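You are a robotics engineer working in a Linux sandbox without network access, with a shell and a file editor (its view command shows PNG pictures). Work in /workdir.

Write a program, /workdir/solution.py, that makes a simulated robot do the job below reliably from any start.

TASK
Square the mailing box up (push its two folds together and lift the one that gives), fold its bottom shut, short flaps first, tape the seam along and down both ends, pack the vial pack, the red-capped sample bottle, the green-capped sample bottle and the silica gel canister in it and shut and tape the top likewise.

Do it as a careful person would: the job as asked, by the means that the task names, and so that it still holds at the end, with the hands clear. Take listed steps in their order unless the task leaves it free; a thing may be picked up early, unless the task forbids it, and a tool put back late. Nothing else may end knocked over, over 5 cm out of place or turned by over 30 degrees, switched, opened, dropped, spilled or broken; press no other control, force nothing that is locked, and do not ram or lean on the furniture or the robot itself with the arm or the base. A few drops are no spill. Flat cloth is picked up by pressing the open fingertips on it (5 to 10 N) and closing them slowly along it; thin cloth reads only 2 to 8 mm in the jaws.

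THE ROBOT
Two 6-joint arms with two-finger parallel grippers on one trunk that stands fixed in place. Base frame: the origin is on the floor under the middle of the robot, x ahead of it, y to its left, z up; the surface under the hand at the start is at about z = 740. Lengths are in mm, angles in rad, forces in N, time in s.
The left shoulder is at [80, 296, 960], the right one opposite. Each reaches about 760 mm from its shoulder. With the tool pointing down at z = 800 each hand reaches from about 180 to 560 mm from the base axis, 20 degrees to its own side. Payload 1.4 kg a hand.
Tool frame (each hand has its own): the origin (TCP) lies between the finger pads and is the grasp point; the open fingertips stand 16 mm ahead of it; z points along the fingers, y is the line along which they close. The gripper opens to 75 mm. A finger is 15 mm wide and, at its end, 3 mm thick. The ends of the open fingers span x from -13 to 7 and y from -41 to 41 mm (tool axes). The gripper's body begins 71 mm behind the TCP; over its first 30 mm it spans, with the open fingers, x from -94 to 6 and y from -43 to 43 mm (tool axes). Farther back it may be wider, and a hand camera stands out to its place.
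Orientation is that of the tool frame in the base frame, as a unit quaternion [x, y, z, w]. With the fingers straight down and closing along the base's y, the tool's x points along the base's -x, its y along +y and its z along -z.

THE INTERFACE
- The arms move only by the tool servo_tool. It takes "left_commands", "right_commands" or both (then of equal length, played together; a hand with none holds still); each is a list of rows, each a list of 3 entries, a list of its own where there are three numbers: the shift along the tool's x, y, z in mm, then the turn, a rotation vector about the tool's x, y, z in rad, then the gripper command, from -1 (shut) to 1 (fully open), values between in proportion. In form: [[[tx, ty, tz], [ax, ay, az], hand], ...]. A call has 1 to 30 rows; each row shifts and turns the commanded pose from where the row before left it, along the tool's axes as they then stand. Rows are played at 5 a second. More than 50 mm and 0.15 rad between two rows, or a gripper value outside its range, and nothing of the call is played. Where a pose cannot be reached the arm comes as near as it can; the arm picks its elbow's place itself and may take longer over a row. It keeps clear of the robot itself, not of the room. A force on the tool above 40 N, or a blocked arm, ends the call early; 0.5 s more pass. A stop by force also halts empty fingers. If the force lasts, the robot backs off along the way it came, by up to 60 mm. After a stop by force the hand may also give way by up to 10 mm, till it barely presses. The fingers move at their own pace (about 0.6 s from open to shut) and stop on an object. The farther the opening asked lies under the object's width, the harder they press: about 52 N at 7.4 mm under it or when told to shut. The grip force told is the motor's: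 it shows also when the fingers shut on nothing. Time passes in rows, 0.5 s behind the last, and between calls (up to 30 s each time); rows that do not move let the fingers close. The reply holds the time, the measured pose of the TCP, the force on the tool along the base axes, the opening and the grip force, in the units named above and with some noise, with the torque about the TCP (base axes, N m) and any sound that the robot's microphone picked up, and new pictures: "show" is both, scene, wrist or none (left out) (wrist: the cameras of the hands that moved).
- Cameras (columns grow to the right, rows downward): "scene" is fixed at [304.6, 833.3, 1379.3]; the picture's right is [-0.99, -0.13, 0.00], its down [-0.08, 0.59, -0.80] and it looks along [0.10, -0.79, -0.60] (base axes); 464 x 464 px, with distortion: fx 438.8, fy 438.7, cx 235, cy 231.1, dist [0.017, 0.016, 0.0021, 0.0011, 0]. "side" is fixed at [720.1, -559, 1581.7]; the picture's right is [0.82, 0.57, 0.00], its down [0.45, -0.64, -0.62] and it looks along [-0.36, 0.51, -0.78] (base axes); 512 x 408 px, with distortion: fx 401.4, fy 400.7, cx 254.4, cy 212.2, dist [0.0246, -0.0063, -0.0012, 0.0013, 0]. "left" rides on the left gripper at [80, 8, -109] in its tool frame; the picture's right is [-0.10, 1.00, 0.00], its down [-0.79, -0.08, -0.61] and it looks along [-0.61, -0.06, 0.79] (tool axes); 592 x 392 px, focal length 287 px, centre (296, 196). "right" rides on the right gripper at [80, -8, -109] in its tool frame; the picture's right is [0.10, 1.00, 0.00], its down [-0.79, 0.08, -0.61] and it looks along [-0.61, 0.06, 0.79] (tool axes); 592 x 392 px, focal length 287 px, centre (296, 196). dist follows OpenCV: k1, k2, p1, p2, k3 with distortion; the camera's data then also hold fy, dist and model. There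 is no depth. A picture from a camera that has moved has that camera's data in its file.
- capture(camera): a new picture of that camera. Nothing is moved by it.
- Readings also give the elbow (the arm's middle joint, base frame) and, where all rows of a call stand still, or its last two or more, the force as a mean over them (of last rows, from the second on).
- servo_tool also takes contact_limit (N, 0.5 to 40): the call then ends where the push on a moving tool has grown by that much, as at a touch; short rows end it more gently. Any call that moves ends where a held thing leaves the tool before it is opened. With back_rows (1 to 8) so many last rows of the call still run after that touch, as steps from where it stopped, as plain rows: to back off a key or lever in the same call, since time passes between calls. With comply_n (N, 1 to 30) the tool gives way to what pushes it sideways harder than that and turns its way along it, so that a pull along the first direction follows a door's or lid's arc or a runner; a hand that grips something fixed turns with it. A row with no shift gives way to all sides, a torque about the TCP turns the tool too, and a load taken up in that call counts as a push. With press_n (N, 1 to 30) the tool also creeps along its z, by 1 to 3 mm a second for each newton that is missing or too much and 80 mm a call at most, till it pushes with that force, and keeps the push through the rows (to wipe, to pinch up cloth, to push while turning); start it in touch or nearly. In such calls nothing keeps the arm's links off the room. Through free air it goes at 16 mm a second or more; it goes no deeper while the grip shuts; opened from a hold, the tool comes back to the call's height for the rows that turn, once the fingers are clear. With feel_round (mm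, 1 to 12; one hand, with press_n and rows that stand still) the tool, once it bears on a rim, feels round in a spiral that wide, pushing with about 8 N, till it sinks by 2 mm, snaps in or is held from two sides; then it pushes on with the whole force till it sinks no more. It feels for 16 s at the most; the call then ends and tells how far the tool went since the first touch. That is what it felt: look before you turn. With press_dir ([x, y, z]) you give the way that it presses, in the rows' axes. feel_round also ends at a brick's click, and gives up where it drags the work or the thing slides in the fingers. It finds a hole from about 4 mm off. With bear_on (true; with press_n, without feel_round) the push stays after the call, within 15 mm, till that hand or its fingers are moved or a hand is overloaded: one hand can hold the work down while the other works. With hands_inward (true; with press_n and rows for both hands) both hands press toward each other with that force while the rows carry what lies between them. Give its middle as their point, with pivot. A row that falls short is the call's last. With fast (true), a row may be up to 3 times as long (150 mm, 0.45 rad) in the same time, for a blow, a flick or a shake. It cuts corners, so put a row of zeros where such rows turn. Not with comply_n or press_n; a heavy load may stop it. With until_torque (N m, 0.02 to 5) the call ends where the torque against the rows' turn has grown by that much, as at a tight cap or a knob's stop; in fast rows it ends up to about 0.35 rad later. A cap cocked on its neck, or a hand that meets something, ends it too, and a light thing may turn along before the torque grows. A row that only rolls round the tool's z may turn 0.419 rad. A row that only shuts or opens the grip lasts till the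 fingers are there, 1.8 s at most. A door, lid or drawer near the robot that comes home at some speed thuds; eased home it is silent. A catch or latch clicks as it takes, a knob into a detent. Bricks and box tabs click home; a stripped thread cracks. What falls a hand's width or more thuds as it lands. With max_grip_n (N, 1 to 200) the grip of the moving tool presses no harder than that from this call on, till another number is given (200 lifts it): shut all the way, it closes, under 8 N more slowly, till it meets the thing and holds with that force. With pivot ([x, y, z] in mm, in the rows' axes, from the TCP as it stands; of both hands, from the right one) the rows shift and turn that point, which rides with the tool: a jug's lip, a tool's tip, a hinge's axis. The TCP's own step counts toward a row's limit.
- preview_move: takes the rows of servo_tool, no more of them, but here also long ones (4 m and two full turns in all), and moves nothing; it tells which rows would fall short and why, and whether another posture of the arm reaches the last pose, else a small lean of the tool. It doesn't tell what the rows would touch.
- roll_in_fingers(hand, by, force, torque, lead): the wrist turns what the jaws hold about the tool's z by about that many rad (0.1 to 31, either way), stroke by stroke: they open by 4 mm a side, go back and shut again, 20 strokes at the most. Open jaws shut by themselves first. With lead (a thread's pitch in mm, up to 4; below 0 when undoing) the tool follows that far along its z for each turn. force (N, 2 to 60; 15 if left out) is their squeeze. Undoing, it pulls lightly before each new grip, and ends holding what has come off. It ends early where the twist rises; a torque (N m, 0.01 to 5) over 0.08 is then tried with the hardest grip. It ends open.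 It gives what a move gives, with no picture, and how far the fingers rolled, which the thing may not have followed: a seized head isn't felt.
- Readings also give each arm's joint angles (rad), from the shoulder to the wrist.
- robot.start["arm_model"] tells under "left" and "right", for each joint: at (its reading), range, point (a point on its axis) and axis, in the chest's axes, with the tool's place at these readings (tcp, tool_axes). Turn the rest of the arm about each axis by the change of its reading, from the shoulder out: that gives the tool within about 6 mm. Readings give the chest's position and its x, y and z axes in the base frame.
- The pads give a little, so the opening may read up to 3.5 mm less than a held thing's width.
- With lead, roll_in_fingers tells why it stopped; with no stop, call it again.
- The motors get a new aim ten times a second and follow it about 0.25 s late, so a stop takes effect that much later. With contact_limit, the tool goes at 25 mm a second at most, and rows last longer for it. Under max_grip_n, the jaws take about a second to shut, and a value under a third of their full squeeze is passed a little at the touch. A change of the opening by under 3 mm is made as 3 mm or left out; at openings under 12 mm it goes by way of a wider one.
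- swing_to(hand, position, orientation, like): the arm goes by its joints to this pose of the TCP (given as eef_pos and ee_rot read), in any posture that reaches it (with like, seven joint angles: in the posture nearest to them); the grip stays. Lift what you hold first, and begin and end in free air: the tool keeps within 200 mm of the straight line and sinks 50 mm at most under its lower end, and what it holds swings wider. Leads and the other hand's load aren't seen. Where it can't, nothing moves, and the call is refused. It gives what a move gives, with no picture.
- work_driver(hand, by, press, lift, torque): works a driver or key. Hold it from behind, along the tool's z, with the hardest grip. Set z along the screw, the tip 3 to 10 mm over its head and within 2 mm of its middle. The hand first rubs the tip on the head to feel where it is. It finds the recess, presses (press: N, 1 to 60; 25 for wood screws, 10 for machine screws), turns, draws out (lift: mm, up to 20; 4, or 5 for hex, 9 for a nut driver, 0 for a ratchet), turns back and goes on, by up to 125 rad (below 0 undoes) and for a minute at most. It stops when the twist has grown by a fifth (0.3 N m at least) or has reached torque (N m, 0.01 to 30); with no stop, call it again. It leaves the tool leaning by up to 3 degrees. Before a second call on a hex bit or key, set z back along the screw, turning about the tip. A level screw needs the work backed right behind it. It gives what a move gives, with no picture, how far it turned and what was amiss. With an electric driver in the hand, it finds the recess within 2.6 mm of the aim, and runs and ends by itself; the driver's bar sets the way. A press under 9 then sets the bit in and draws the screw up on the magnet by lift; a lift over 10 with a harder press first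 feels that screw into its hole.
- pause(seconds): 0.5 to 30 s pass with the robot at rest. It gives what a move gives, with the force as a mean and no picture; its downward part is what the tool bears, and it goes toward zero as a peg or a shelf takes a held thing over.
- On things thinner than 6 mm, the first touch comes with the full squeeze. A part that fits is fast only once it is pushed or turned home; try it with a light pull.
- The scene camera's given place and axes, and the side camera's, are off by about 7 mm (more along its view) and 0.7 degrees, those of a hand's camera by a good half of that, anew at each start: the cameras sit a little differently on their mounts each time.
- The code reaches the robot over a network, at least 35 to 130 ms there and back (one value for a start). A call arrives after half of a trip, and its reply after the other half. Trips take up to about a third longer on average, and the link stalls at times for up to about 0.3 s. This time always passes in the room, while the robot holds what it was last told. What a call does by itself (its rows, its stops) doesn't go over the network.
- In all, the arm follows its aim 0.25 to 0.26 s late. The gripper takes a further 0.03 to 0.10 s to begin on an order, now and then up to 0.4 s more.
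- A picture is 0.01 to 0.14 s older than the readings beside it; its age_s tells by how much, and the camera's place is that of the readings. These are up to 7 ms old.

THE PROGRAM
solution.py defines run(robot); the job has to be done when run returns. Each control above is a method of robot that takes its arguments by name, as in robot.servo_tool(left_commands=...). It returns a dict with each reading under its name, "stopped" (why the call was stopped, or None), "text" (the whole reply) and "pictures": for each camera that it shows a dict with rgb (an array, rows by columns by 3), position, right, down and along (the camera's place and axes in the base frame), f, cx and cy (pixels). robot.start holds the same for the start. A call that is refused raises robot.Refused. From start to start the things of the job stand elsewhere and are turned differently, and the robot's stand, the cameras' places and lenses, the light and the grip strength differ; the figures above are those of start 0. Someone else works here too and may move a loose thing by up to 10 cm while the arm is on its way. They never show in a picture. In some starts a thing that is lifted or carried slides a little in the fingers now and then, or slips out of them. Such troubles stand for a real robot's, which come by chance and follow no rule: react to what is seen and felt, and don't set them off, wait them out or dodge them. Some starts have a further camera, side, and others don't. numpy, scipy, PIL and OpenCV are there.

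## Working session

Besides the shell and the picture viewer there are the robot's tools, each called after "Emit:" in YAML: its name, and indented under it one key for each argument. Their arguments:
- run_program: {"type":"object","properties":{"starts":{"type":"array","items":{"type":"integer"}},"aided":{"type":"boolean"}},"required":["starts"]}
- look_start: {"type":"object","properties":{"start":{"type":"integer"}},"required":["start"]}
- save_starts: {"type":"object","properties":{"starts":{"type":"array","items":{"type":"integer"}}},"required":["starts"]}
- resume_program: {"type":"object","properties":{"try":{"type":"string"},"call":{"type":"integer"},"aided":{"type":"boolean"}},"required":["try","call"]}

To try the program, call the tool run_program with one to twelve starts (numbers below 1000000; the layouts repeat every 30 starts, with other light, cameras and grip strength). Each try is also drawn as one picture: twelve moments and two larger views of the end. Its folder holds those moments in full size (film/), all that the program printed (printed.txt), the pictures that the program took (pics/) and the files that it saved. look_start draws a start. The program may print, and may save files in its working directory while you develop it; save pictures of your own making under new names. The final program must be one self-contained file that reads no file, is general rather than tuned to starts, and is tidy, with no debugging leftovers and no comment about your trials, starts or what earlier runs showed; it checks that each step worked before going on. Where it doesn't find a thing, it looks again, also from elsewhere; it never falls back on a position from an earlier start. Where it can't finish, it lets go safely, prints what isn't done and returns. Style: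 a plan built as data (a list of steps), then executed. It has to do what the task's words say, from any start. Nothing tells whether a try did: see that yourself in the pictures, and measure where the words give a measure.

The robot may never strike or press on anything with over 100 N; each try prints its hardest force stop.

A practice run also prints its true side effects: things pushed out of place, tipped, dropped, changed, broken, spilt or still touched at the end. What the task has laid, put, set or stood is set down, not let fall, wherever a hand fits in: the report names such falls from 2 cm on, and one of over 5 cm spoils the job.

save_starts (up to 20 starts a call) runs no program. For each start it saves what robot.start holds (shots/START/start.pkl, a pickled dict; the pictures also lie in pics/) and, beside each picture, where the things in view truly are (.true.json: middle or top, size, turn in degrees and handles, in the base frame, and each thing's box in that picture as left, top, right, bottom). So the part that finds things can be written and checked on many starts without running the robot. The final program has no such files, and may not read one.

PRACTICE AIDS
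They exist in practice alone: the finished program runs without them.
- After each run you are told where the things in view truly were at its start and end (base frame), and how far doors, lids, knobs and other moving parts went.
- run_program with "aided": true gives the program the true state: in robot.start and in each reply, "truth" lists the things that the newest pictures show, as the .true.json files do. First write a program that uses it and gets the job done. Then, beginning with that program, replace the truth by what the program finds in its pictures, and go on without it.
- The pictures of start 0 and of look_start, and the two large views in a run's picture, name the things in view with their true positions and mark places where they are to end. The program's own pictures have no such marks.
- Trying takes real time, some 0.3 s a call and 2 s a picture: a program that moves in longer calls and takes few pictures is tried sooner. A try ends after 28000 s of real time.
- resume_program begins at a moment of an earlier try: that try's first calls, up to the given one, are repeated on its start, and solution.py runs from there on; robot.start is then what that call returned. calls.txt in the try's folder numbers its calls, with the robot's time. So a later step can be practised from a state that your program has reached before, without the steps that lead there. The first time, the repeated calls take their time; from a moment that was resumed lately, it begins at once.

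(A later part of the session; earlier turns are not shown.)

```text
truly, at the end (base frame, mm): mailing box middle [365.0, -156.0, 876.0], turned -51.0 degrees; vial pack middle [407.0, 331.0, 759.0], turned -176.0 degrees; mailing box inside top [433.0, -101.0, 921.0], turned -51.0 degrees; red-capped sample bottle middle [339.0, -369.0, 775.0], turned -129.0 degrees; green-capped sample bottle middle [368.0, 453.0, 775.0], turned 1.0 degrees; silica gel canister middle [490.0, 442.0, 761.0], turned -163.0 degrees; mailing box front bottom flap middle [390.0, -136.0, 956.0], turned to 47.4 degrees (shut 90.0, open 0.0); mailing box right bottom flap middle [486.0, -164.0, 921.0], turned to 92.7 degrees (shut 90.0, open 0.0); mailing box left bottom flap middle [384.0, -44.0, 921.0], turned to 93.0 degrees (shut 90.0, open 0.0); mailing box back bottom flap middle [479.0, -72.0, 956.0], turned to 47.5 degrees (shut 90.0, open 0.0); mailing box right wall middle [512.0, -198.0, 876.0], turned to 87.8 degrees (shut 90.0, open 0.0); mailing box left wall middle [358.0, -10.0, 876.0], turned to 87.8 degrees (shut 90.0, open 0.0); mailing box front top flap middle [366.0, -156.0, 783.0], turned to 0.6 degrees (shut 90.0, open 0.0); mailing box back wall middle [504.0, -51.0, 876.0], turned to 92.2 degrees (shut 90.0, open 0.0); mailing box right top flap middle [512.0, -198.0, 787.0], turned to -0.0 degrees (shut 90.0, open 0.0); mailing box left top flap middle [358.0, -10.0, 787.0], turned to 0.4 degrees (shut 90.0, open 0.0)
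truly, parts that move: mailing box back bottom flap turns from 90 (shut) to 0 (open) degrees: 0 at the start, -15.4 to 81.6 on the way, 47.5 at the end; mailing box front bottom flap turns from 90 (shut) to 0 (open) degrees: 0 at the start, -1.6 to 81.3 on the way, 47.4 at the end; mailing box right bottom flap turns from 90 (shut) to 0 (open) degrees: -0 at the start, -0 to 152.4 on the way, 92.7 at the end; mailing box left bottom flap turns from 90 (shut) to 0 (open) degrees: 0 at the start, 0 to 152.9 on the way, 93 at the end; mailing box back wall turns from 90 (shut) to 0 (open) degrees: 178 at the start, 45 to 178 on the way, 92.2 at the end; mailing box right wall turns from 90 (shut) to 0 (open) degrees: 2 at the start, 2 to 135 on the way, 87.8 at the end; mailing box left wall turns from 90 (shut) to 0 (open) degrees: 2 at the start, 2 to 135 on the way, 87.8 at the end; mailing box back top flap turns from 90 (shut) to 0 (open) degrees: 0 at the start, 0 to 1 on the way, 0.3 at the end
bottom: tape the seam: the tape gun does not stay where it was seen
bottom: tape the seam: the tape gun does not stay where it was seen
bottom: tape the seam: the tape gun does not stay where it was seen
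Not done: bottom: tape the seam; tip it onto its side; stand it on its bottom; pack the vial pack; pack the red-capped sample bottle; pack the green-capped sample bottle; pack the silica gel canister; top: fold the short flaps; top: fold the far long flap; top
real 1371 s 85 pics

start 45: the program ran to its end; ended at 519 s after 190 calls; force stops 0; side effects: none; picture: runs/078_start45/film.png
truly, at the start (base frame, mm): mailing box middle [460.0, 5.0, 742.0], turned -90.0 degrees; vial pack middle [532.0, 170.0, 759.0], turned -170.0 degrees; mailing box inside top [415.0, 5.0, 828.0], turned -90.0 degrees; red-capped sample bottle middle [312.0, -313.0, 775.0], turned -61.0 degrees; green-capped sample bottle middle [638.0, 181.0, 775.0], turned -172.0 degrees; silica gel canister middle [385.0, 313.0, 761.0], turned 95.0 degrees; mailing box left bottom flap middle [370.0, 40.0, 749.0], turned to 0.0 degrees (shut 90.0, open 0.0); mailing box back bottom flap middle [366.0, -165.0, 752.0], turned to 0.0 degrees (shut 90.0, open 0.0); mailing box front bottom flap middle [366.0, 5.0, 742.0], turned to 0.0 degrees (shut 90.0, open 0.0); mailing box right bottom flap middle [370.0, -200.0, 745.0], turned to -0.0 degrees (shut 90.0, open 0.0); mailing box left wall middle [460.0, 40.0, 749.0], turned to 2.0 degrees (shut 90.0, open 0.0); mailing box back wall middle [460.0, -165.0, 752.0], turned to 178.0 degrees (shut 90.0, open 0.0); mailing box right wall middle [460.0, -200.0, 745.0], turned to 2.0 degrees (shut 90.0, open 0.0); mailing box left top flap middle [550.0, 40.0, 749.0], turned to 0.0 degrees (shut 90.0, open 0.0); mailing box back top flap middle [554.0, -165.0, 752.0], turned to 0.0 degrees (shut 90.0, open 0.0); mailing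 box front top flap middle [554.0, 5.0, 742.0], turned to 0.0 degrees (shut 90.0, open 0.0)
truly, at the end (base frame, mm): mailing box middle [430.0, 202.0, 742.0], turned -87.0 degrees; vial pack middle [378.0, 437.0, 759.0], turned -156.0 degrees; mailing box inside top [385.0, 200.0, 828.0], turned -87.0 degrees; red-capped sample bottle middle [333.0, -599.0, 775.0], turned -107.0 degrees; green-capped sample bottle middle [472.0, 359.0, 759.0], turned 5.0 degrees; silica gel canister middle [386.0, 341.0, 761.0], turned 101.0 degrees; mailing box left bottom flap middle [338.0, 233.0, 749.0], turned to 0.1 degrees (shut 90.0, open 0.0); mailing box front bottom flap middle [336.0, 198.0, 742.0], turned to 0.1 degrees (shut 90.0, open 0.0); mailing box left wall middle [428.0, 237.0, 749.0], turned to 2.0 degrees (shut 90.0, open 0.0); mailing box back bottom flap middle [344.0, 28.0, 751.0], turned to 0.2 degrees (shut 90.0, open 0.0); mailing box left top flap middle [518.0, 241.0, 749.0], turned to 0.0 degrees (shut 90.0, open 0.0); mailing box front top flap middle [524.0, 206.0, 742.0], turned to 0.2 degrees (shut 90.0, open 0.0); mailing box back wall middle [437.0, 32.0, 752.0], turned to 178.0 degrees (shut 90.0, open 0.0); mailing box right bottom flap middle [349.0, -7.0, 745.0], turned to 0.0 degrees (shut 90.0, open 0.0); blue tape gun middle [479.0, -460.0, 769.0], turned 69.0 degrees; mailing box right wall middle [439.0, -3.0, 745.0], turned to 2.0 degrees (shut 90.0, open 0.0)
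truly, parts that move: mailing box left bottom flap turns from 90 (shut) to 0 (open) degrees: 0 at the start, 0 to 0.1 on the way, 0.1 at the end; mailing box back bottom flap turns from 90 (shut) to 0 (open) degrees: 0 at the start, 0 to 0.2 on the way, 0.2 at the end; mailing box front bottom flap turns from 90 (shut) to 0 (open) degrees: 0 at the start, 0 to 0.2 on the way, 0.1 at the end; mailing box right bottom flap turns from 90 (shut) to 0 (open) degrees: -0 at the start, -0 to -0 on the way, 0 at the end; mailing box left wall turns from 90 (shut) to 0 (open) degrees: 2 at the start, 2 to 2 on the way, 2 at the end; mailing box back wall turns from 90 (shut) to 0 (open) degrees: 178 at the start, 178 to 178 on the way, 178 at the end; mailing box right wall turns from 90 (shut) to 0 (open) degrees: 2 at the start, 2 to 2 on the way, 2 at the end; mailing box left top flap turns from 90 (shut) to 0 (open) degrees: 0 at the start, 0 to 0 on the way, 0 at the end
square the box up: the box is not where it should be
square the box up: the box is not where it should be
square the box up: the box is not where it should be
square the box up: the box is not where it should be
Not done: square the box up; stand it bottom up; bottom: fold the short flaps; bottom: fold the far long flap; bottom: fold the near long flap; bottom: tape the seam; tip it onto its side; stand it on its bottom; pack the vial pack; pack the red-capped sample 
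real 1130 s 56 pics

start 46: the program ran to its end; ended at 720 s after 368 calls; force stops 3, the hardest at 40 N; side effects: none; picture: runs/078_start46/film.png
truly, at the start (base frame, mm): mailing box middle [493.0, 33.0, 742.0], turned -77.0 degrees; vial pack middle [559.0, 294.0, 759.0], turned -172.0 degrees; mailing box inside top [450.0, 24.0, 828.0], turned -77.0 degrees; red-capped sample bottle middle [336.0, -287.0, 775.0], turned -86.0 degrees; green-capped sample bottle middle [517.0, 371.0, 775.0], turned 166.0 degrees; silica gel canister middle [383.0, 214.0, 761.0], turned 37.0 degrees; mailing box front bottom flap middle [402.0, 13.0, 742.0], turned to 0.0 degrees (shut 90.0, open 0.0); mailing box left bottom flap middle [398.0, 48.0, 749.0], turned to 0.0 degrees (shut 90.0, open 0.0); mailing box back bottom flap middle [439.0, -153.0, 752.0], turned to 0.0 degrees (shut 90.0, open 0.0); mailing box right bottom flap middle [450.0, -186.0, 745.0], turned to -0.0 degrees (shut 90.0, open 0.0); mailing box left wall middle [486.0, 68.0, 749.0], turned to 2.0 degrees (shut 90.0, open 0.0); mailing box back wall middle [530.0, -133.0, 752.0], turned to 178.0 degrees (shut 90.0, open 0.0); mailing box right wall middle [538.0, -167.0, 745.0], turned to 2.0 degrees (shut 90.0, open 0.0); mailing box left top flap middle [574.0, 87.0, 749.0], turned to 0.0 degrees (shut 90.0, open 0.0); mailing box front top flap middle [585.0, 54.0, 742.0], turned to 0.0 degrees (shut 90.0, open 0.0); mailing box back top flap middle [622.0, -112.0, 752.0], turned to 0.0 degrees (shut 90.0, open 0.0)
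truly, at the end (base frame, mm): mailing box middle [367.0, -153.0, 876.0], turned -51.0 degrees; vial pack middle [402.0, 337.0, 759.0], turned -175.0 degrees; mailing box inside top [434.0, -98.0, 921.0], turned -51.0 degrees; red-capped sample bottle middle [351.0, -489.0, 775.0], turned -122.0 degrees; green-capped sample bottle middle [517.0, 371.0, 775.0], turned 166.0 degrees; silica gel canister middle [373.0, 466.0, 761.0], turned 81.0 degrees; mailing box front bottom flap middle [392.0, -133.0, 956.0], turned to 47.6 degrees (shut 90.0, open 0.0); mailing box right bottom flap middle [487.0, -161.0, 922.0], turned to 91.3 degrees (shut 90.0, open 0.0); mailing box back bottom flap middle [481.0, -68.0, 956.0], turned to 47.8 degrees (shut 90.0, open 0.0); mailing box left bottom flap middle [385.0, -40.0, 919.0], turned to 96.1 degrees (shut 90.0, open 0.0); mailing box right wall middle [513.0, -195.0, 876.0], turned to 87.8 degrees (shut 90.0, open 0.0); mailing box left wall middle [359.0, -6.0, 876.0], turned to 87.8 degrees (shut 90.0, open 0.0); mailing box front top flap middle [367.0, -152.0, 783.0], turned to 0.8 degrees (shut 90.0, open 0.0); mailing box back wall middle [505.0, -48.0, 876.0], turned to 92.2 degrees (shut 90.0, open 0.0); mailing box right top flap middle [513.0, -195.0, 787.0], turned to -0.0 degrees (shut 90.0, open 0.0); mailing box left top flap middle [359.0, -6.0, 787.0], turned to 0.0 degrees (shut 90.0, open 0.0)
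truly, parts that move: mailing box front bottom flap turns from 90 (shut) to 0 (open) degrees: 0 at the start, -6.7 to 81.6 on the way, 47.6 at the end; mailing box left bottom flap turns from 90 (shut) to 0 (open) degrees: 0 at the start, 0 to 157.6 on the way, 96.1 at the end; mailing box back bottom flap turns from 90 (shut) to 0 (open) degrees: 0 at the start, -15.8 to 82.1 on the way, 47.8 at the end; mailing box right bottom flap turns from 90 (shut) to 0 (open) degrees: -0 at the start, -0 to 150.3 on the way, 91.3 at the end; mailing box left wall turns from 90 (shut) to 0 (open) degrees: 2 at the start, 2 to 135 on the way, 87.8 at the end; mailing box back wall turns from 90 (shut) to 0 (open) degrees: 178 at the start, 45 to 178 on the way, 92.2 at the end; mailing box right wall turns from 90 (shut) to 0 (open) degrees: 2 at the start, 2 to 135 on the way, 87.8 at the end; mailing box left top flap turns from 90 (shut) to 0 (open) degrees: 0 at the start, 0 to 0 on the way, 0 at the end
  !stop 35 stopped in row 3 (left hand): the force on the tool passed its limit at 40 N (the readings are from after the stop); the commanded pose is now the mea
  !stop 45 stopped in row 3 (left hand): the force on the tool passed its limit at 40 N (the readings are from after the stop); the commanded pose is now the mea
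make room: vial pack: there is no room to take the vial pack
  !stop 157 stopped in row 11 (right hand): the force on the tool passed its limit at 40 N (the readings are from after the stop); the commanded pose is now the m
square the box up: a move was cut short (stopped in row 11 (right hand): the force on the tool passed its limit at 40 N (the readings are from after the stop); the commanded pose is now the measured one)
bottom: tape the seam: the tape gun does not stay where it was seen
bottom: tape the seam: the tape gun does not stay where it was seen
bottom: tape the seam: the tape gun does not stay where it was seen
Not done: bottom: tape the seam; tip it onto its side; stand it on its bottom; pack the vial pack; pack the red-capped sample bottle; pack the green-capped sample bottle; pack the silica gel canister; top: fold the short flaps; top: fold the far long flap; top
real 1330 s 83 pics
```

```bash
cd /workdir && wc -l src/*.py && cat src/g_arrange.py
```

```text
  123 src/a_geom.py
  101 src/b_arm.py
  181 src/c_rig.py
  307 src/d_vision.py
  111 src/dev.py
  107 src/e_things.py
  114 src/f_job.py
  233 src/g_arrange.py
  172 src/h_box.py
  133 src/i_flaps.py
  260 src/j_tape.py
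   64 src/k_pack.py
   81 src/z_plan.py
 1987 total
# ---------------------------------------------------------------- picking up and setting down

FLAT_PLACE, FLAT_ANGLE = vec(430, -45, TABLE), -90
GRASP_HEIGHT = {VIALS.name: 33, RED.name: 69, GREEN.name: 69, CANISTER.name: 35}
GRASP_WIDTH = {VIALS.name: 45, RED.name: 27, GREEN.name: 27, CANISTER.name: 44, GUN.name: 22}
GUN_REST = pose(vec(480, -420, TABLE), turn(Z, 70))
GUN_BALLS = np.vstack([beads(vec(-180, -24, 29), vec(100, -50, 29), 25, 10), beads(10 * Z, 10 * Z, 62, 1)])
LEAST_ROOM = -6
GENTLE, HARD = {"max_grip_n": 18}, {"max_grip_n": 200}


def obstacles(job, kind):
    """Balls that cover the other things on the table, and the box once it stands."""
    shapes = {VIALS.name: beads(vec(-20, 0, 16), vec(20, 0, 16), 28, 3), CANISTER.name: beads(20 * Z, 20 * Z, 28, 1), GUN.name: GUN_BALLS}
    placed = [(place, shapes.get(name, beads(20 * Z, 52 * Z, 20, 2))) for name, place in job.others(kind).items()]
    if job.box.shear > 45:
        placed.append((job.box.frame, np.c_[CUBE * vec(65, 30, 45) + 40 * Z, np.full(8, 75)]))
    return np.vstack([np.c_[carry(place, balls[:, :3]), balls[:, 3]] for place, balls in placed])


def clearance(a, b):
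    return (np.linalg.norm(a[:, None, :3] - b[None, :, :3], axis=2) - a[:, None, 3] - b[None, :, 3]).min()


def grasp_pose(job, hand, kind, place, lean=0):
    """The pose in which the hand holds the thing at that place with most room, and how much room that is."""
    rig, point, others = job.rig, place[:3, 3] + GRASP_HEIGHT[kind.name] * Z, obstacles(job, kind)
    outward = azimuth(point - rig.arms[hand].base)
    angles = azimuth(place[:3, 0]) + vec(0, 180) if kind.period else outward + np.arange(-100, 101, 10)

    def room(tool):
        balls = rig.arms[hand].balls(tool, GRASP_WIDTH[kind.name] + 24)
        column = np.hypot(*(balls[-34:, :2] - rig.arms[hand].base[:2]).T) - balls[-34:, 3] - 85
        return min(rig.slack(hand, Goal(tool)), clearance(balls, others) + 4, column.min(), 25) - abs(wrap(azimuth(-tool[:3, 0]) - outward)) / 50

    tool = max((pose(point, turn(Z, angle) @ turn(Y, -lean) @ DOWN) for angle in angles), key=room)
    return tool, room(tool)


def above(job, hand, tool, height, grip=None):
    return Goal(job.rig.within_reach(hand, shifted(tool, height * Z)), grip)


def nearest_hands(place):
    return sorted(HANDS, key=lambda hand: -place[1, 3] * SIDE[hand])


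def check_hold(job, hand, kind):
    if abs(job.rig.width(hand) - GRASP_WIDTH[kind.name]) > 9:
        raise Trouble(f"the fingers do not hold the {kind.name}")


def release(job, hand, room):
    job.rig.set_grip(hand, opening(job.rig.width(hand) + room))
    job.loads.pop(hand, None)


def hover(job, hand, kind, grasp):
    """Brings the open fingers to just above the thing, looking at it on the way. Returns the pose for the grasp."""
    rig, height = job.rig, 130 if kind is GUN else 75
    for _ in range(6):
        expected = grasp(job.things[kind.name])
        rig.travel(**{hand: above(job, hand, expected, 170, OPEN)})
        rig.move(hold=1, **{hand: above(job, hand, expected, height, OPEN)})
        job.things[kind.name] = place = find(job, kind, [rig.view(hand)], job.things[kind.name][:3, 3])
        tool = grasp(place)
        if norm(tool[:3, 3] - expected[:3, 3]) < 20 and norm(rig.point(hand) - tool[:3, 3]) < height + 35:
            rig.move(**{hand: above(job, hand, tool, 65, opening(GRASP_WIDTH[kind.name] + 30))})
            rig.settle(**{hand: Goal(shifted(tool, 36 * Z))})
            now = place if kind is GUN else spot(kind, [rig.view(hand)], place[:3, 3])
            tell(f"last look {None if now is None else now[:3, 3] - place[:3, 3]}")
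            if now is not None and norm(now[:3, 3] - place[:3, 3]) < 8:
                return tool
        rig.move(**{hand: above(job, hand, rig.tool(hand), max(0, TABLE + 170 - rig.point(hand)[2]))})
    raise Trouble(f"the {kind.name} does not stay where it was seen")


def take(job, hand, kind, grasp, squeeze):
    """Shuts the fingers on the thing. `grasp` tells the tool's pose for the thing's place."""
    rig, tool = job.rig, hover(job, hand, kind, grasp)
    rig.play({hand: [(shifted(rig.aim[hand], -36 * Z), None)]}, 10, 4, 1)
    rig.set_grip(hand, SHUT, **squeeze)
    check_hold(job, hand, kind)
    job.loads[hand] = (kind, tool)
    return tool


def pick(job, hand, kind, lean=0):
    """Lifts the thing. Returns how far above its foot it is held."""
    def grasp(place):
        tool, room = grasp_pose(job, hand, kind, place, lean)
        if room < LEAST_ROOM:
            raise Trouble(f"there is no room to take the {kind.name}")
        return tool

    tool = take(job, hand, kind, grasp, GENTLE)
    height = job.rig.point(hand)[2] - TABLE
    job.rig.move(pace=15, **{hand: [above(job, hand, tool, 30), above(job, hand, tool, 110)]})
    return height


def set_down(job, hand, kind, tool):
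    rig = job.rig
    rig.travel(pace=30, **{hand: above(job, hand, tool, 115)})
    rig.move(pace=15, **{hand: Goal(shifted(tool, 15 * Z))})
    rig.settle(**{hand: Goal(shifted(tool, -1 * Z))})
    release(job, hand, 22)
    rig.move(pace=20, **{hand: [above(job, hand, tool, 40), above(job, hand, tool, 150)]})


def reaches(job, hand, kind, place):
    """The least lean with which the hand has room to take the thing there, or None."""
    return next((lean for lean in (0, 12, 24, 36, 48) if grasp_pose(job, hand, kind, place, lean)[1] > 2), None)


# ---------------------------------------------------------------- making room

def flat_outline(centre, angle, margin):
    """The chart's cells that the flat box covers there."""
    return (np.abs((Chart.XY - centre[:2]) @ turn(Z, angle)[:2, :2]) < vec(205, 137) + margin).all(-1)


def next_flat_place(centre, angle):
    """Where the next push takes the flat box: it comes away from the back of the table before it turns far."""
    shift, swing = FLAT_PLACE - centre, wrap(FLAT_ANGLE - angle)
    if abs(swing) > 35 and shift[0] < -30:
        swing = 0
    return centre + shift * min(1, 130 / (norm(shift) + 1e-6)), angle + np.clip(swing, -36, 36)


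def work_area(job):
    """The cells that the box, the hands and the gun will sweep, widened by a thing's size."""
    x, y = np.moveaxis(Chart.XY, 2, 0)
    area = (y < 275) & ((y > -345) | (x > 340))
    centre, angle = flat_place(job.box)
    for _ in range(8 if job.box.shear < 45 else 0):
        after, turned = next_flat_place(centre, angle)
        for part in (0, 0.33, 0.67):
            area |= flat_outline(centre + (after - centre) * part, angle + (turned - angle) * part, 50)
        centre, angle = after, turned
    return area


def parking_place(job, hand, kind, lean):
    """A place on bare table, outside the work area, where the hand can set the thing down and take it again."""
    edge = cv2.distanceTransform(job.table.astype(np.uint8), cv2.DIST_L2, 3) * Chart.CELL
    apart = np.min([Chart.distance(ball) - ball[3] for ball in obstacles(job, kind)], 0)
    out = Chart.distance(job.rig.arms[hand].base)
    score = np.minimum(edge, 55) * 2 + np.minimum(apart, 95) - np.abs(out - 340) / 8 - Chart.distance(job.things[kind.name][:3, 3]) / 20
    score[work_area(job) | (edge < (50 if kind.period else 27)) | (apart < 45) | (out < 205) | (out > 470)] = -np.inf
    score[Chart.XY[..., 1] * SIDE[hand] < 0] = -np.inf
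    while score.max() > -np.inf:
        point = level(Chart.XY[np.unravel_index(score.argmax(), score.shape)], TABLE)
        place = pose(point, turn(Z, azimuth(point - job.rig.arms[hand].base)))
        if min(grasp_pose(job, hand, kind, place, angle)[1] for angle in (0, lean)) > 1:
            return place
        score[Chart.distance(point) < 18] = -np.inf
    return None


def park(job, kind):
    """Sets a thing aside, where it can be taken upright later."""
    place = job.things[kind.name]
    for hand in nearest_hands(place):
        lean = reaches(job, hand, kind, place)
        target = None if lean is None else parking_place(job, hand, kind, lean)
        if target is not None:
            break
    else:
        raise Trouble(f"there is no place for the {kind.name}")
    height = pick(job, hand, kind, lean)
    set_down(job, hand, kind, shifted(grasp_pose(job, hand, kind, target, lean)[0], (height - GRASP_HEIGHT[kind.name]) * Z))
    job.things[kind.name] = target


def make_room(job, kind):
    place = job.things[kind.name]
    in_the_way = work_area(job)[Chart.distance(place[:3, 3]) < (30 if kind.period else 5)].any()
    if in_the_way or reaches(job, nearest_hands(place)[0], kind, place) != 0:
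        park(job, kind)


def prodding(job, hand, point, press=0.0, drag=NONE):
    """Shut fingertips at the point, leaning outward as far as the arm needs."""
    out = level(point - job.rig.arms[hand].base)
    lean = np.interp(norm(out), (350, 480, 620), (10, 22, 48))
    return touching(point, axes(unit(out) * sin(lean) - Z * cos(lean), -out), TIP, SHUT, drag - press * Z)


def slide(job, centre, after, swing, offsets, press):
    """Pushes the box over the table with a fingertip of each hand on its top."""
    rig = job.rig

    def points(part):
        return {hand: centre + (after - centre) * part + turn(Z, swing * part) @ offsets[hand] for hand in HANDS}

    def goals(part, force, up=0, pull=0.0, extra=None):
        ahead = points(part + 0.01)
        return {hand: prodding(job, hand, point + up * Z + (extra[hand] if extra else 0), force, pull * unit(ahead[hand] - point + 1e-9))
                for hand, point in points(part).items()}

    def path(*stages):
        return {hand: [stage[hand] for stage in stages] for hand in HANDS}

    rig.travel(**goals(0, 0, 60))
    rig.move(pace=10, hold=1, **path(goals(0, 0, 6), goals(0, press)))
    starts = {hand: rig.point(hand, TIP) - point for hand, point in points(0).items()}
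    rig.move(pace=9, hold=1, **path(*[goals(part, press, pull=0.35 * press) for part in np.linspace(0, 1, 5)]))
    extra = {hand: NONE for hand in HANDS}
    for _ in range(3):
        lags = {hand: level(point + starts[hand] - rig.point(hand, TIP)) for hand, point in points(1).items()}
        if max(map(norm, lags.values())) < 3:
            break
        extra = {hand: extra[hand] + np.clip(lags[hand], -15, 15) for hand in HANDS}
        rig.move(pace=6, hold=1, **goals(1, press, pull=0.35 * press, extra=extra))
    rig.move(pace=12, **path(goals(1, press), goals(1, 0), goals(1, 0, 50)))


def place_flat_box(job):
    for _ in range(7):
        overlook(job, *HANDS)
        look(job, looseness(30, 10))
        centre, angle = flat_place(job.box)
        if norm(centre - FLAT_PLACE) < 16 and abs(wrap(angle - FLAT_ANGLE)) < 5:
            return
        after, turned = next_flat_place(centre, angle)
        nearer = np.clip(vec(400, 0, TABLE) - centre, -35, 35)
        offsets = {hand: nearer + 10 * Z + turn(Z, (angle - turned) / 2) @ mirrored(hand, 0, 85, 0) for hand in HANDS}
        slide(job, centre, after, turned - angle, offsets, 6)
        job.box = flat_box(after, turned)
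    raise Trouble("the flat box will not slide into place")
```

```bash
cd /workdir && cat src/z_plan.py src/f_job.py
```

```text
# ---------------------------------------------------------------- the plan

Step = namedtuple("Step", "name act arguments tries", defaults=((), 4))


def shutting(end):
    return [Step(f"{end}: fold the short flaps", fold_short_flaps),
            Step(f"{end}: fold the far long flap", fold_long_flap, (FAR, *CREASING_PLACE)),
            Step(f"{end}: fold the near long flap", fold_long_flap, (NEAR, *TAPING_PLACES[end])),
            Step(f"{end}: tape the seam", tape_seam, tries=3)]


PLAN = [
    Step("find the box and the things", survey),
    *[Step(f"make room: {kind.name}", make_room, (kind,), 7) for kind in ITEMS],
    Step("slide the flat box into reach", place_flat_box),
    Step("lay the tape gun ready", lay_gun_ready),
    Step("square the box up", square_up),
    Step("stand it bottom up", stand_up, (BOTTOM_PLACE,)),
    *shutting("bottom"),
    Step("tip it onto its side", tip_over),
    Step("stand it on its bottom", stand_up, (PACKING_PLACE,)),
    *[Step(f"pack the {kind.name}", pack, (kind,), 7) for kind in ITEMS],
    *shutting("top"),
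    Step("put the tape gun back", put_gun_back),
]


def let_go(job):
    """Takes the hands clear, the right one first as the left may be steadying the box, and puts back what they still hold."""
    rig = job.rig
    rig.pause(1)
    for hand in HANDS[::-1]:
        if rig.width(hand) < 8:
            job.loads.pop(hand, None)
        tool = rig.tool(hand)
        with suppress(Trouble):
            if hand not in job.loads:
                rig.move(hold=2, **{hand: Goal(tool, opening(rig.width(hand) + 20))})
                tool = tool @ pose(-45 * Z)
            rise = max(0, 1040 - tool[2, 3])
            rig.move(pace=15, **{hand: [above(job, hand, tool, part * rise) for part in (0, 0.33, 0.67, 1)]})
    for hand, (kind, tool) in list(job.loads.items()):
        if kind is GUN:
            rig.travel(pace=25, right=bearing_gun(job, HALFWAY @ job.gun_in_hand))
            lay_gun(job, job.things[GUN.name])
        else:
            rig.travel(pace=30, **{hand: above(job, hand, tool, 220)})
            set_down(job, hand, kind, tool)
    rig.held = rig.held[:0]
    overlook(job, *HANDS)


def perform(job, step):
    """Tries a step till it has worked. Before each new try the hands let go and the box is looked for afresh."""
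    job.shapes = [job.box] if job.box else []
    for job.attempt in range(step.tries):
        try:
            if job.attempt:
                let_go(job)
                if job.box:
                    look(job, looseness(30, 12, 8, upper=(12, 0, 12, 0)))
            step.act(job, *step.arguments)
            return True
        except Trouble as trouble:
            print(f"{step.name}: {trouble}")
    return False


def execute(job, steps):
    for number, step in enumerate(steps):
        if not perform(job, step):
            with suppress(Trouble):
                let_go(job)
            print("Not done:", "; ".join(step.name for step in steps[number:]))
            return
    print("The box is packed, shut and taped.")


def run(robot):
    execute(Job(robot), PLAN)
# ---------------------------------------------------------------- the job's state, and looking

VIEWPOINTS = [(270, 220, 1000, 90), (510, 220, 1000, 120), (450, 160, 1060, -90), (270, 400, 1060, -90), (270, 160, 1000, -60)]
TIP = vec(0, 0, 16)


class Job:
    """What is known so far. `shapes` are other states that the box may be in during the present step."""

    def __init__(self, robot):
        self.rig = Rig(robot)
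        self.box = self.table = self.gun_home = self.gun_in_hand = None
        self.things, self.packed, self.loads = {}, set(), {}
        self.shapes, self.attempt = [], 0
        self.trim, self.lane = np.zeros(4), 0.0

    def others(self, kind):
        """The places of all other things that stand on the table."""
        return {name: place for name, place in self.things.items() if name != kind.name and name not in self.packed}


def mirrored(hand, x, y, z):
    """A place given for the left hand, or its mirror image for the right."""
    return vec(x, y * SIDE[hand], z)


def overlook(job, *hands):
    """Takes the hands up and back to where their cameras see the box."""
    target = vec(430, 0, TABLE) if job.box is None else level(job.box.middle, job.box.corners()[..., 2].mean())
    job.rig.travel(**{hand: gazing(hand, mirrored(hand, 200, 290, 1170), target)._replace(grip=OPEN) for hand in hands})


def sure(fit, loose):
    limits = np.r_[2.2, 2.2, 4, 2, 2, 0.9, 3, np.full(8, np.inf)]
    return fit.share > max(0.66, 0.84 - 0.04 * len(fit.counts)) and fit.counts[:, 0].sum() > 60 and (fit.doubt < np.maximum(limits, 0.05 * loose)).all()


def search(job, views, loose):
    """Fits the box as it is expected; failing that, in the other shapes that it may have and in places round about."""
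    eyes = job.rig.eyes
    fit = eyes.fit(views, job.box, loose)
    if fit.share < 0.8:
        starts = [job.box.changed(np.r_[far * heading(way), 0, 0, 20 * (-1) ** (way // 45) * (far < 60), np.zeros(9)])
                  for far in (45, 95) for way in range(0, 360, 45)]
        rough = max((eyes.fit(views, start, loose * 1.5, (30, 20, 12, 6)) for start in [*job.shapes, *starts]), key=lambda f: f.share)
        fit = max(fit, eyes.fit(views, rough.box, loose, (10, 6, 4, 3)), key=lambda f: f.share)
    return fit


def look(job, loose, free=HANDS):
    """Finds the box again, with one camera after another until that is sure; the free hands may move for it."""
    rig, views = job.rig, []
    for moved in ((), free):
        if moved:
            overlook(job, *moved)
        worth = {}
        for name in moved or (*HANDS, *rig.fixed):
            outlook = rig.outlook(name)
            worth[name] = len(outlook.rim(job.box.corners())[0]) * (norm(outlook.frame[:3, 3] - job.box.middle) > 230)
        for name in sorted((name for name in worth if worth[name] > 30), key=worth.get, reverse=True):
            views.append(rig.view(name))
            fit = search(job, views, loose)
            if sure(fit, loose):
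                job.box = fit.box
                return views
    raise Trouble("the box is not where it should be")


def inspect(job, loose):
    """Finds the box again. Returns pictures of it from both hands, and any others that this took."""
    views = look(job, loose)
    return views + [job.rig.view(hand) for hand in HANDS if hand not in [view.name for view in views]]


def survey(job):
    """Finds the flat box, and learns the arms' and cameras' errors from pictures of it. Then finds the other things."""
    rig = job.rig
    overlook(job, *HANDS)
    views = [rig.view(name) for name in (*rig.fixed, *HANDS)]
    box = rig.eyes.fit(views, spot_flat_box(views), looseness(25, 6), (40, 24, 16, 10, 6, 4)).box
    box = right_way_round(views, box)
    target = np.clip(flat_place(box)[0], vec(380, -90, 0), vec(500, 90, TABLE))
    for x, y, z, roll in VIEWPOINTS:
        rig.travel(**{hand: gazing(hand, mirrored(hand, x, y, z), target, roll * SIDE[hand]) for hand in HANDS})
        rig.pause(0.5)
        views += [rig.view(hand) for hand in HANDS]
    rig.travel(**{hand: gazing(hand, mirrored(hand, 260, 400, 1130), mirrored(hand, 420, 440, TABLE)) for hand in HANDS})
    rig.pause(0.5)
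    views += [rig.view(hand) for hand in HANDS]
    fit = rig.eyes.fit(views, box, looseness(25, 6), (40, 24, 16, 10, 6, 4, 3, 3))
    if fit.share < 0.8 or (fit.counts[:, 0] < 0.5 * fit.counts[:, 1] - 10).any():
        raise Trouble("the pictures of the flat box do not agree")
    rig.eyes.learn(fit)
    job.box, job.table, job.things = fit.box, bare_table(views), {}
    for kind in (*ITEMS, GUN):
        job.things[kind.name] = find(job, kind, views)


def find(job, kind, views, near=None):
    """Where a thing stands: by these views, or else by new ones from other places."""
    rig, others = job.rig, [place[:3, 3] for place in job.others(kind).values()]
    hands = sorted(HANDS, key=lambda hand: 0 if near is None else -near[1] * SIDE[hand])
    stations = [(hand, x, y) for hand in hands for x, y in ((400, 330), (540, 150), (300, 130), (520, 480))]
    while True:
        place = spot(kind, views, near, taken=others)
        if place is not None:
            return place
        if not stations:
            raise Trouble(f"the {kind.name} is not in sight")
        hand, x, y = stations.pop(0)
        rig.travel(**{hand: gazing(hand, mirrored(hand, 170 + 0.3 * x, 130 + 0.6 * y, 1170), mirrored(hand, x, y, TABLE))})
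        views, near = [rig.view(hand)], None
```

```bash
cd /workdir && cat src/a_geom.py src/b_arm.py src/c_rig.py
```

```text
"""Set up a mailing box, tape its bottom, pack four things into it, and shut and tape its top.

Lengths are in mm, forces in N and angles in degrees; joint angles alone are in rad. Poses are 4 x 4 matrices.
"""
import re
from collections import namedtuple
from contextlib import suppress
from dataclasses import dataclass, field, replace

import cv2
import numpy as np
from scipy.spatial.transform import Rotation

TABLE = 740.0
HANDS = ("left", "right")
SIDE = {"left": 1, "right": -1}
X, Y, Z = np.eye(3)


class Trouble(Exception):
    """A step did not work."""


# ---------------------------------------------------------------- geometry

def vec(*values):
    return np.array(values, float)


def sin(angle):
    return np.sin(np.radians(angle))


def cos(angle):
    return np.cos(np.radians(angle))


def norm(v):
    return float(np.linalg.norm(v))


def unit(v):
    return v / norm(v)


def cross(a, b):
    return vec(a[1] * b[2] - a[2] * b[1], a[2] * b[0] - a[0] * b[2], a[0] * b[1] - a[1] * b[0])


def heading(angle):
    return vec(cos(angle), sin(angle), 0)


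def azimuth(v):
    return float(np.degrees(np.arctan2(v[1], v[0])))


def wrap(angle, period=360):
    return (angle + period / 2) % period - period / 2


def level(p, z=0.0):
    return vec(p[0], p[1], z)


def turn(axis, angle=1.0):
    """Rotation matrix for the rotation vector axis * angle."""
    size = norm(axis) * angle
    if abs(size) < 1e-9:
        return np.eye(3)
    x, y, z = unit(axis)
    k = np.array([[0, -z, y], [z, 0, -x], [-y, x, 0]])
    return np.eye(3) + sin(size) * k + (1 - cos(size)) * k @ k


def rotvec(rotation):
    return np.degrees(Rotation.from_matrix(rotation).as_rotvec())


def axes(z, x):
    """Rotation whose z axis is z and whose x axis lies as near to x as it can."""
    z = unit(z)
    x = unit(x - z * (x @ z))
    return np.array([x, cross(z, x), z]).T


def pose(place, rotation=np.eye(3)):
    result = np.eye(4)
    result[:3, :3], result[:3, 3] = rotation, place
    return result


def inverse(frame):
    return pose(-frame[:3, :3].T @ frame[:3, 3], frame[:3, :3].T)


def carry(frame, points):
    return points @ frame[:3, :3].T + frame[:3, 3]


def nudge(twist):
    return pose(twist[:3], turn(twist[3:]))


def gap_between(a, b):
    """The shift and the turn, along a's axes, that lead from pose a to pose b."""
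    step = inverse(a) @ b
    return np.r_[step[:3, 3], rotvec(step[:3, :3])]


def shifted(frame, shift):
    return pose(frame[:3, 3] + shift, frame[:3, :3])


def blend(a, b, part):
    return a @ nudge(gap_between(a, b) * part)


def beads(a, b, radius, count):
    """A row of balls (x, y, z, radius) from a to b."""
    return np.c_[np.linspace(a, b, count), np.full(count, radius)]


# ---------------------------------------------------------------- one arm

class Arm:
    """Kinematics of an arm, and the errors that lie between its readings and its true pose."""
    LOW = np.radians([-148, -88, 2, -88, -88, -118])
    HIGH = np.radians([148, 118, 175, 88, 88, 118])
    STIFFNESS = vec(80, 80, 80, 10, 10, 10)
    UPPER, FORE, BEND = 264.0, np.hypot(245, 60), np.arctan2(60, 245)

    def __init__(self, hand):
        self.base = vec(60, 300 * SIDE[hand], 959.8)
        self.errors = np.zeros(12)

    def chain(self, q):
        """The tool's pose, a point on each joint's axis, and those axes."""
        out = vec(np.cos(q[0]), np.sin(q[0]), 0)
        across = cross(Z, out)

        def way(pitch):
            return out * np.cos(pitch) - Z * np.sin(pitch)

        shoulder = self.base + 20 * out
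        elbow = shoulder + self.UPPER * way(q[1] - np.pi / 2)
        slope = q[1] + q[2] - np.pi / 2
        joint = elbow + self.FORE * way(slope - self.BEND)
        ahead, under = way(slope + q[3]), way(slope + q[3] + np.pi / 2)
        wrist = joint + 74 * ahead
        z = ahead * np.cos(q[4]) + across * np.sin(q[4])
        x = under * np.cos(q[5]) + cross(z, under) * np.sin(q[5])
        tool = pose(wrist + 166.3 * z + 44 * x, np.array([x, cross(z, x), z]).T)
        return (tool, np.array([self.base, shoulder, elbow, joint, wrist, wrist]),
                np.array([Z, across, across, across, -under, z]))

    def tool(self, q):
        return self.chain(q)[0]

    def solve(self, tool):
        """Joint angles for a pose, and by how far it lies within reach."""
        x, z = tool[:3, 0], tool[:3, 2]
        wrist = tool[:3, 3] - 166.3 * z - 44 * x - self.base
        swing = np.arctan2(wrist[1], wrist[0])
        out = vec(np.cos(swing), np.sin(swing), 0)
        pitch = np.arctan2(-z[2], z @ out)
        under = -out * np.sin(pitch) - Z * np.cos(pitch)
        far, high = wrist @ out - 20 - 74 * np.cos(pitch), wrist[2] + 74 * np.sin(pitch)
        span, a, b = np.hypot(far, high), self.UPPER, self.FORE
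        lift = np.arctan2(far, high) - np.arccos(np.clip((a * a + span * span - b * b) / (2 * a * span), -1, 1))
        bend = np.arccos(np.clip((span * span - a * a - b * b) / (2 * a * b), -1, 1)) + self.BEND
        yaw = np.arcsin(np.clip(z @ cross(Z, out), -1, 1))
        roll = np.arctan2(cross(under, x) @ z, under @ x)
        return vec(swing, lift, bend, pitch - lift - bend + np.pi / 2, yaw, roll), a + b - span

    def slack(self, tool):
        q, spare = self.solve(tool)
        return np.r_[np.degrees(np.minimum(q - self.LOW, self.HIGH - q)), spare]

    def reachable(self, tool, least=2.5):
        """The nearest pose that keeps a little way from the joints' ends."""
        weights = vec(1, 1, 1, 1.15, 1.15, 1.15)
        for _ in range(25):
            slack = self.slack(tool)
            worst = int(np.argmin(slack))
            if slack[worst] >= least - 0.05:
                break
            slope = vec(*[self.slack(tool @ nudge(e * weights * 0.01))[worst] - slack[worst] for e in np.eye(6)]) / 0.01
            step = slope * (least - slack[worst]) / (slope @ slope + 1e-6)
            tool = tool @ nudge(step * weights * min(1, 15 / (norm(step) + 1e-9)))
        return tool

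    def footing(self, errors):
        return pose(self.base) @ nudge(errors[6:12]) @ pose(-self.base)

    def true_pose(self, reading, errors=None):
        errors = self.errors if errors is None else errors
        q = self.solve(reading)[0]
        return self.footing(errors) @ self.tool(q + np.radians(errors[:6])) @ inverse(self.tool(q)) @ reading

    def order(self, tool, force=np.zeros(3), at=None, torque=np.zeros(3)):
        """The pose to command so that the tool truly stands at `tool` while it exerts that force and torque."""
        tool = inverse(self.footing(self.errors)) @ tool
        q = self.solve(tool)[0]
        plain, points, joint_axes = self.chain(q)
        lever = (tool[:3, 3] if at is None else at) - points
        load = np.cross(joint_axes, lever) @ force / 1000 + joint_axes @ torque
        return self.tool(q + load / self.STIFFNESS - np.radians(self.errors[:6])) @ inverse(plain) @ tool

    def balls(self, tool, width):
        """Balls that cover the arm and its hand."""
        q = self.solve(tool)[0]
        _, shoulder, elbow, joint, wrist, _ = self.chain(q)[1]
        parts = [beads(shoulder, elbow, 55, 7), beads(elbow, joint, 70, 6), beads(joint, wrist, 52, 3),
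                 beads(wrist, carry(tool, vec(-44, 0, -110)), 48, 3),
                 beads(carry(tool, vec(0, 0, -125)), carry(tool, vec(80, 0, -109)), 24, 4)]
        for side in (-1, 1):
            y = side * (width / 2 + 5)
            for a, b, radius in ((vec(-3, y, 8), vec(-10, y, -70), 14), (vec(-15, y, -5), vec(-75, y, -70), 18),
                                 (vec(-75, 30 * side, -88), vec(-10, 30 * side, -88), 30)):
                parts.append(beads(carry(tool, a), carry(tool, b), radius, 5))
        return np.vstack(parts)


# ---------------------------------------------------------------- both arms

NONE = np.zeros(3)
DOWN = np.diag([-1.0, 1.0, -1.0])
SHUT, OPEN = -1.0, 1.0
FELL_SHORT = "out of reach"
Goal = namedtuple("Goal", "tool grip force at torque", defaults=(None, NONE, None, NONE))
Goal.__doc__ = "A true pose of the tool, its grip (None: as it is), and the force that it is to exert at a point."


def opening(width):
    return float(np.clip(width / 37.5 - 1, SHUT, OPEN))


def touching(point, rotation, tip, grip=None, force=NONE):
    """The goal that has the hand's point `tip` at `point`, and pushes there."""
    return Goal(pose(point - rotation @ tip, rotation), grip, force, point)


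def gazing(hand, eye, target, roll=0.0):
    """The goal that has the hand's camera at `eye` and the target in the part of its picture that is free."""
    back = level(vec(60, 300 * SIDE[hand], 0) - eye)
    rotation = axes(target - eye, back + 0.3 * norm(back) * Z) @ turn(Z, roll) @ turn(Y, 17)
    return touching(eye, rotation, vec(80, 8 * SIDE[hand], -109))


class Rig:
    """Moves the arms to true poses, and keeps what the robot last told."""

    def __init__(self, robot):
        self.robot, self.reply, self.heard = robot, robot.start, []
        self.arms = {hand: Arm(hand) for hand in HANDS}
        self.eyes = Eyes(self.arms)
        self.pictures = dict(robot.start["pictures"])
        self.fixed = [name for name in ("scene", "side") if name in self.pictures]
        self.mounts = {hand: inverse(self.reading(hand)) @ camera_pose(self.pictures[hand]) for hand in HANDS}
        self.aim = {hand: self.reading(hand) for hand in HANDS}
        self.grip = {hand: opening(self.width(hand)) for hand in HANDS}
        self.adrift, self.held = set(), np.zeros((0, 4))

    def call(self, control, **arguments):
        try:
            reply = getattr(self.robot, control)(**arguments)
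        except self.robot.Refused as reason:
            raise Trouble(f"the robot refused a move ({reason})") from None
        if "left_eef_pos" in reply:
            self.reply = reply
        self.heard += [line for line in reply["text"].split("\n") if line.startswith("heard")]
        return reply

    def reading(self, hand):
        return pose(self.reply[hand + "_eef_pos"], Rotation.from_quat(self.reply[hand + "_ee_rot"]).as_matrix())

    def tool(self, hand):
        return self.arms[hand].true_pose(self.reading(hand))

    def point(self, hand, tip=NONE):
        return carry(self.tool(hand), tip)

    def width(self, hand):
        return self.reply[hand + "_width"]

    def outlook(self, name):
        """The camera's last picture, placed where the camera stands now: it tells what a new one would cover."""
        balls = np.vstack([self.arms[hand].balls(self.tool(hand), self.width(hand)) for hand in HANDS if hand != name] + [self.load()])
        view = View(name, self.pictures[name], self.reading(name) if name in HANDS else None, balls)
        if name in HANDS:
            view.frame = view.given = view.reading @ self.mounts[name]
            view.hide_gripper(self.width(name))
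        view.frame = self.eyes.camera(view)
        return view

    def view(self, name):
        self.pictures[name] = self.call("capture", camera=name)["pictures"][name]
        if name in HANDS:
            self.mounts[name] = inverse(self.reading(name)) @ camera_pose(self.pictures[name])
        return self.outlook(name)

    def load(self):
        """Balls that cover what the right hand holds."""
        return np.c_[carry(self.tool("right"), self.held[:, :3]), self.held[:, 3]]

    def within_reach(self, hand, tool, least=5):
        """The pose, leant outward about the grasp point as far as the arm needs."""
        axis = unit(cross(level(tool[:3, 3] - self.arms[hand].base), Z))
        poses = [pose(tool[:3, 3], turn(axis, lean) @ tool[:3, :3]) for lean in range(0, 61, 2)]
        return max(poses, key=lambda p: min(self.slack(hand, Goal(p)), least))

    def slack(self, hand, goal):
        return self.arms[hand].slack(self.order(hand, goal)).min()

    def order(self, hand, goal):
        return self.arms[hand].order(goal.tool, goal.force, goal.at, goal.torque)

    def rows(self, starts, ends, pace, swing):
        """Commanded poses, one dict for each row, that lead the hands straight from starts to ends."""
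        gaps = [gap_between(starts[hand], ends[hand]) for hand in ends]
        count = int(max(max(norm(gap[:3]) / pace, norm(gap[3:]) / swing) for gap in gaps) + 0.999) or 1
        for count in count * 2 ** np.arange(4):
            rows = [{hand: self.arms[hand].reachable(blend(starts[hand], ends[hand], (i + 1) / count)) for hand in ends}
                    for i in range(count)]
            gaps = np.array([gap_between(a[hand], b[hand]) for a, b in zip([starts] + rows, rows) for hand in ends])
            if np.linalg.norm(gaps[:, :3], axis=1).max() < 49.5 and np.linalg.norm(gaps[:, 3:], axis=1).max() < 8.5:
                return rows
        raise Trouble("a path leaves the arm's reach")

    def play(self, paths, pace, swing, hold, **options):
        """paths: for each hand a list of (commanded pose, grip). Returns why the robot stopped early, if it did."""
        now, grips, table = {hand: self.aim[hand] for hand in paths}, dict(self.grip), []
        for i in range(max(map(len, paths.values()))):
            stage = {hand: path[min(i, len(path) - 1)] for hand, path in paths.items()}
            grips = {hand: grips[hand] if grip is None else grip for hand, (_, grip) in stage.items()}
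            table += [(row, grips) for row in self.rows(now, {hand: s[0] for hand, s in stage.items()}, pace, swing)]
            now = table[-1][0]
        table += table[-1:] * hold
        for first in range(0, len(table), 30):
            commands = {hand + "_commands": [] for hand in paths}
            for row, grips in table[first:first + 30]:
                for hand in paths:
                    step = gap_between(self.aim[hand], row[hand])
                    commands[hand + "_commands"].append([step[:3].tolist(), np.radians(step[3:]).tolist(), float(grips[hand])])
                    self.aim[hand], self.grip[hand] = row[hand], grips[hand]
            try:
                reply = self.call("servo_tool", **commands, **options)
            except Trouble:
                self.lose_aim()
                raise
            if reply["stopped"]:
                self.lose_aim()
                return reply["stopped"]
            misses = re.findall(r"short by ([\d.]+) mm and ([\d.]+) rad", reply["text"])
            if misses:
                self.adrift |= set(paths)
            if sum(float(shift) + 100 * float(swing) for shift, swing in misses) > 25:
                return FELL_SHORT
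        return None

    def lose_aim(self):
        self.aim, self.adrift = {hand: self.reading(hand) for hand in HANDS}, set(HANDS)

    def move(self, pace=25, swing=7, hold=0, options=None, **goals):
        """Leads each named hand straight through its goal or list of goals."""
        paths = {hand: [(self.order(hand, goal), goal.grip) for goal in ([path] if isinstance(path, Goal) else path)]
                 for hand, path in goals.items()}
        stopped = self.play(paths, pace, swing, hold, **options or {})
        if stopped:
            raise Trouble(f"a move was cut short ({stopped})")

    def travel(self, pace=40, **goals):
        """Takes each named hand through free air to its goal, turning all joints evenly."""
        paths = {}
        for hand, goal in goals.items():
            arm = self.arms[hand]
            end = arm.reachable(self.order(hand, goal))
            first, last = arm.solve(self.aim[hand])[0], arm.solve(end)[0]
            paths[hand] = [(arm.tool(q), goal.grip) for q in np.linspace(first, last, 7)[1:-1]] + [(end, goal.grip)]
        stopped = self.play(paths, pace, 8.2, 0)
        if stopped not in (None, FELL_SHORT):
            raise Trouble(f"a move was cut short ({stopped})")
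        for hand in sorted(self.adrift & set(goals)):
            self.aim[hand] = end = paths[hand][-1][0]
            self.call("swing_to", hand=hand, position=end[:3, 3].tolist(), like=list(self.reply[hand + "_joint angles"]),
                      orientation=Rotation.from_matrix(end[:3, :3]).as_quat().tolist())
            self.adrift.discard(hand)

    def settle(self, tolerance=2.0, **goals):
        """Moves to the goals in free air and takes out what the joints' friction and sag leave."""
        self.move(pace=15, hold=1, **goals)
        for _ in range(2):
            misses = {hand: gap_between(self.tool(hand), goal.tool) for hand, goal in goals.items()}
            if all(norm(miss[:3]) < tolerance for miss in misses.values()):
                break
            self.play({hand: [(self.aim[hand] @ nudge(np.clip(miss * 0.85, -10, 10)), None)] for hand, miss in misses.items()}, 10, 4, 1)

    def set_grip(self, hand, grip, **options):
        self.play({hand: [(self.aim[hand], grip)]}, 25, 7, 2, **options)

    def pause(self, seconds):
        self.call("pause", seconds=seconds)
```

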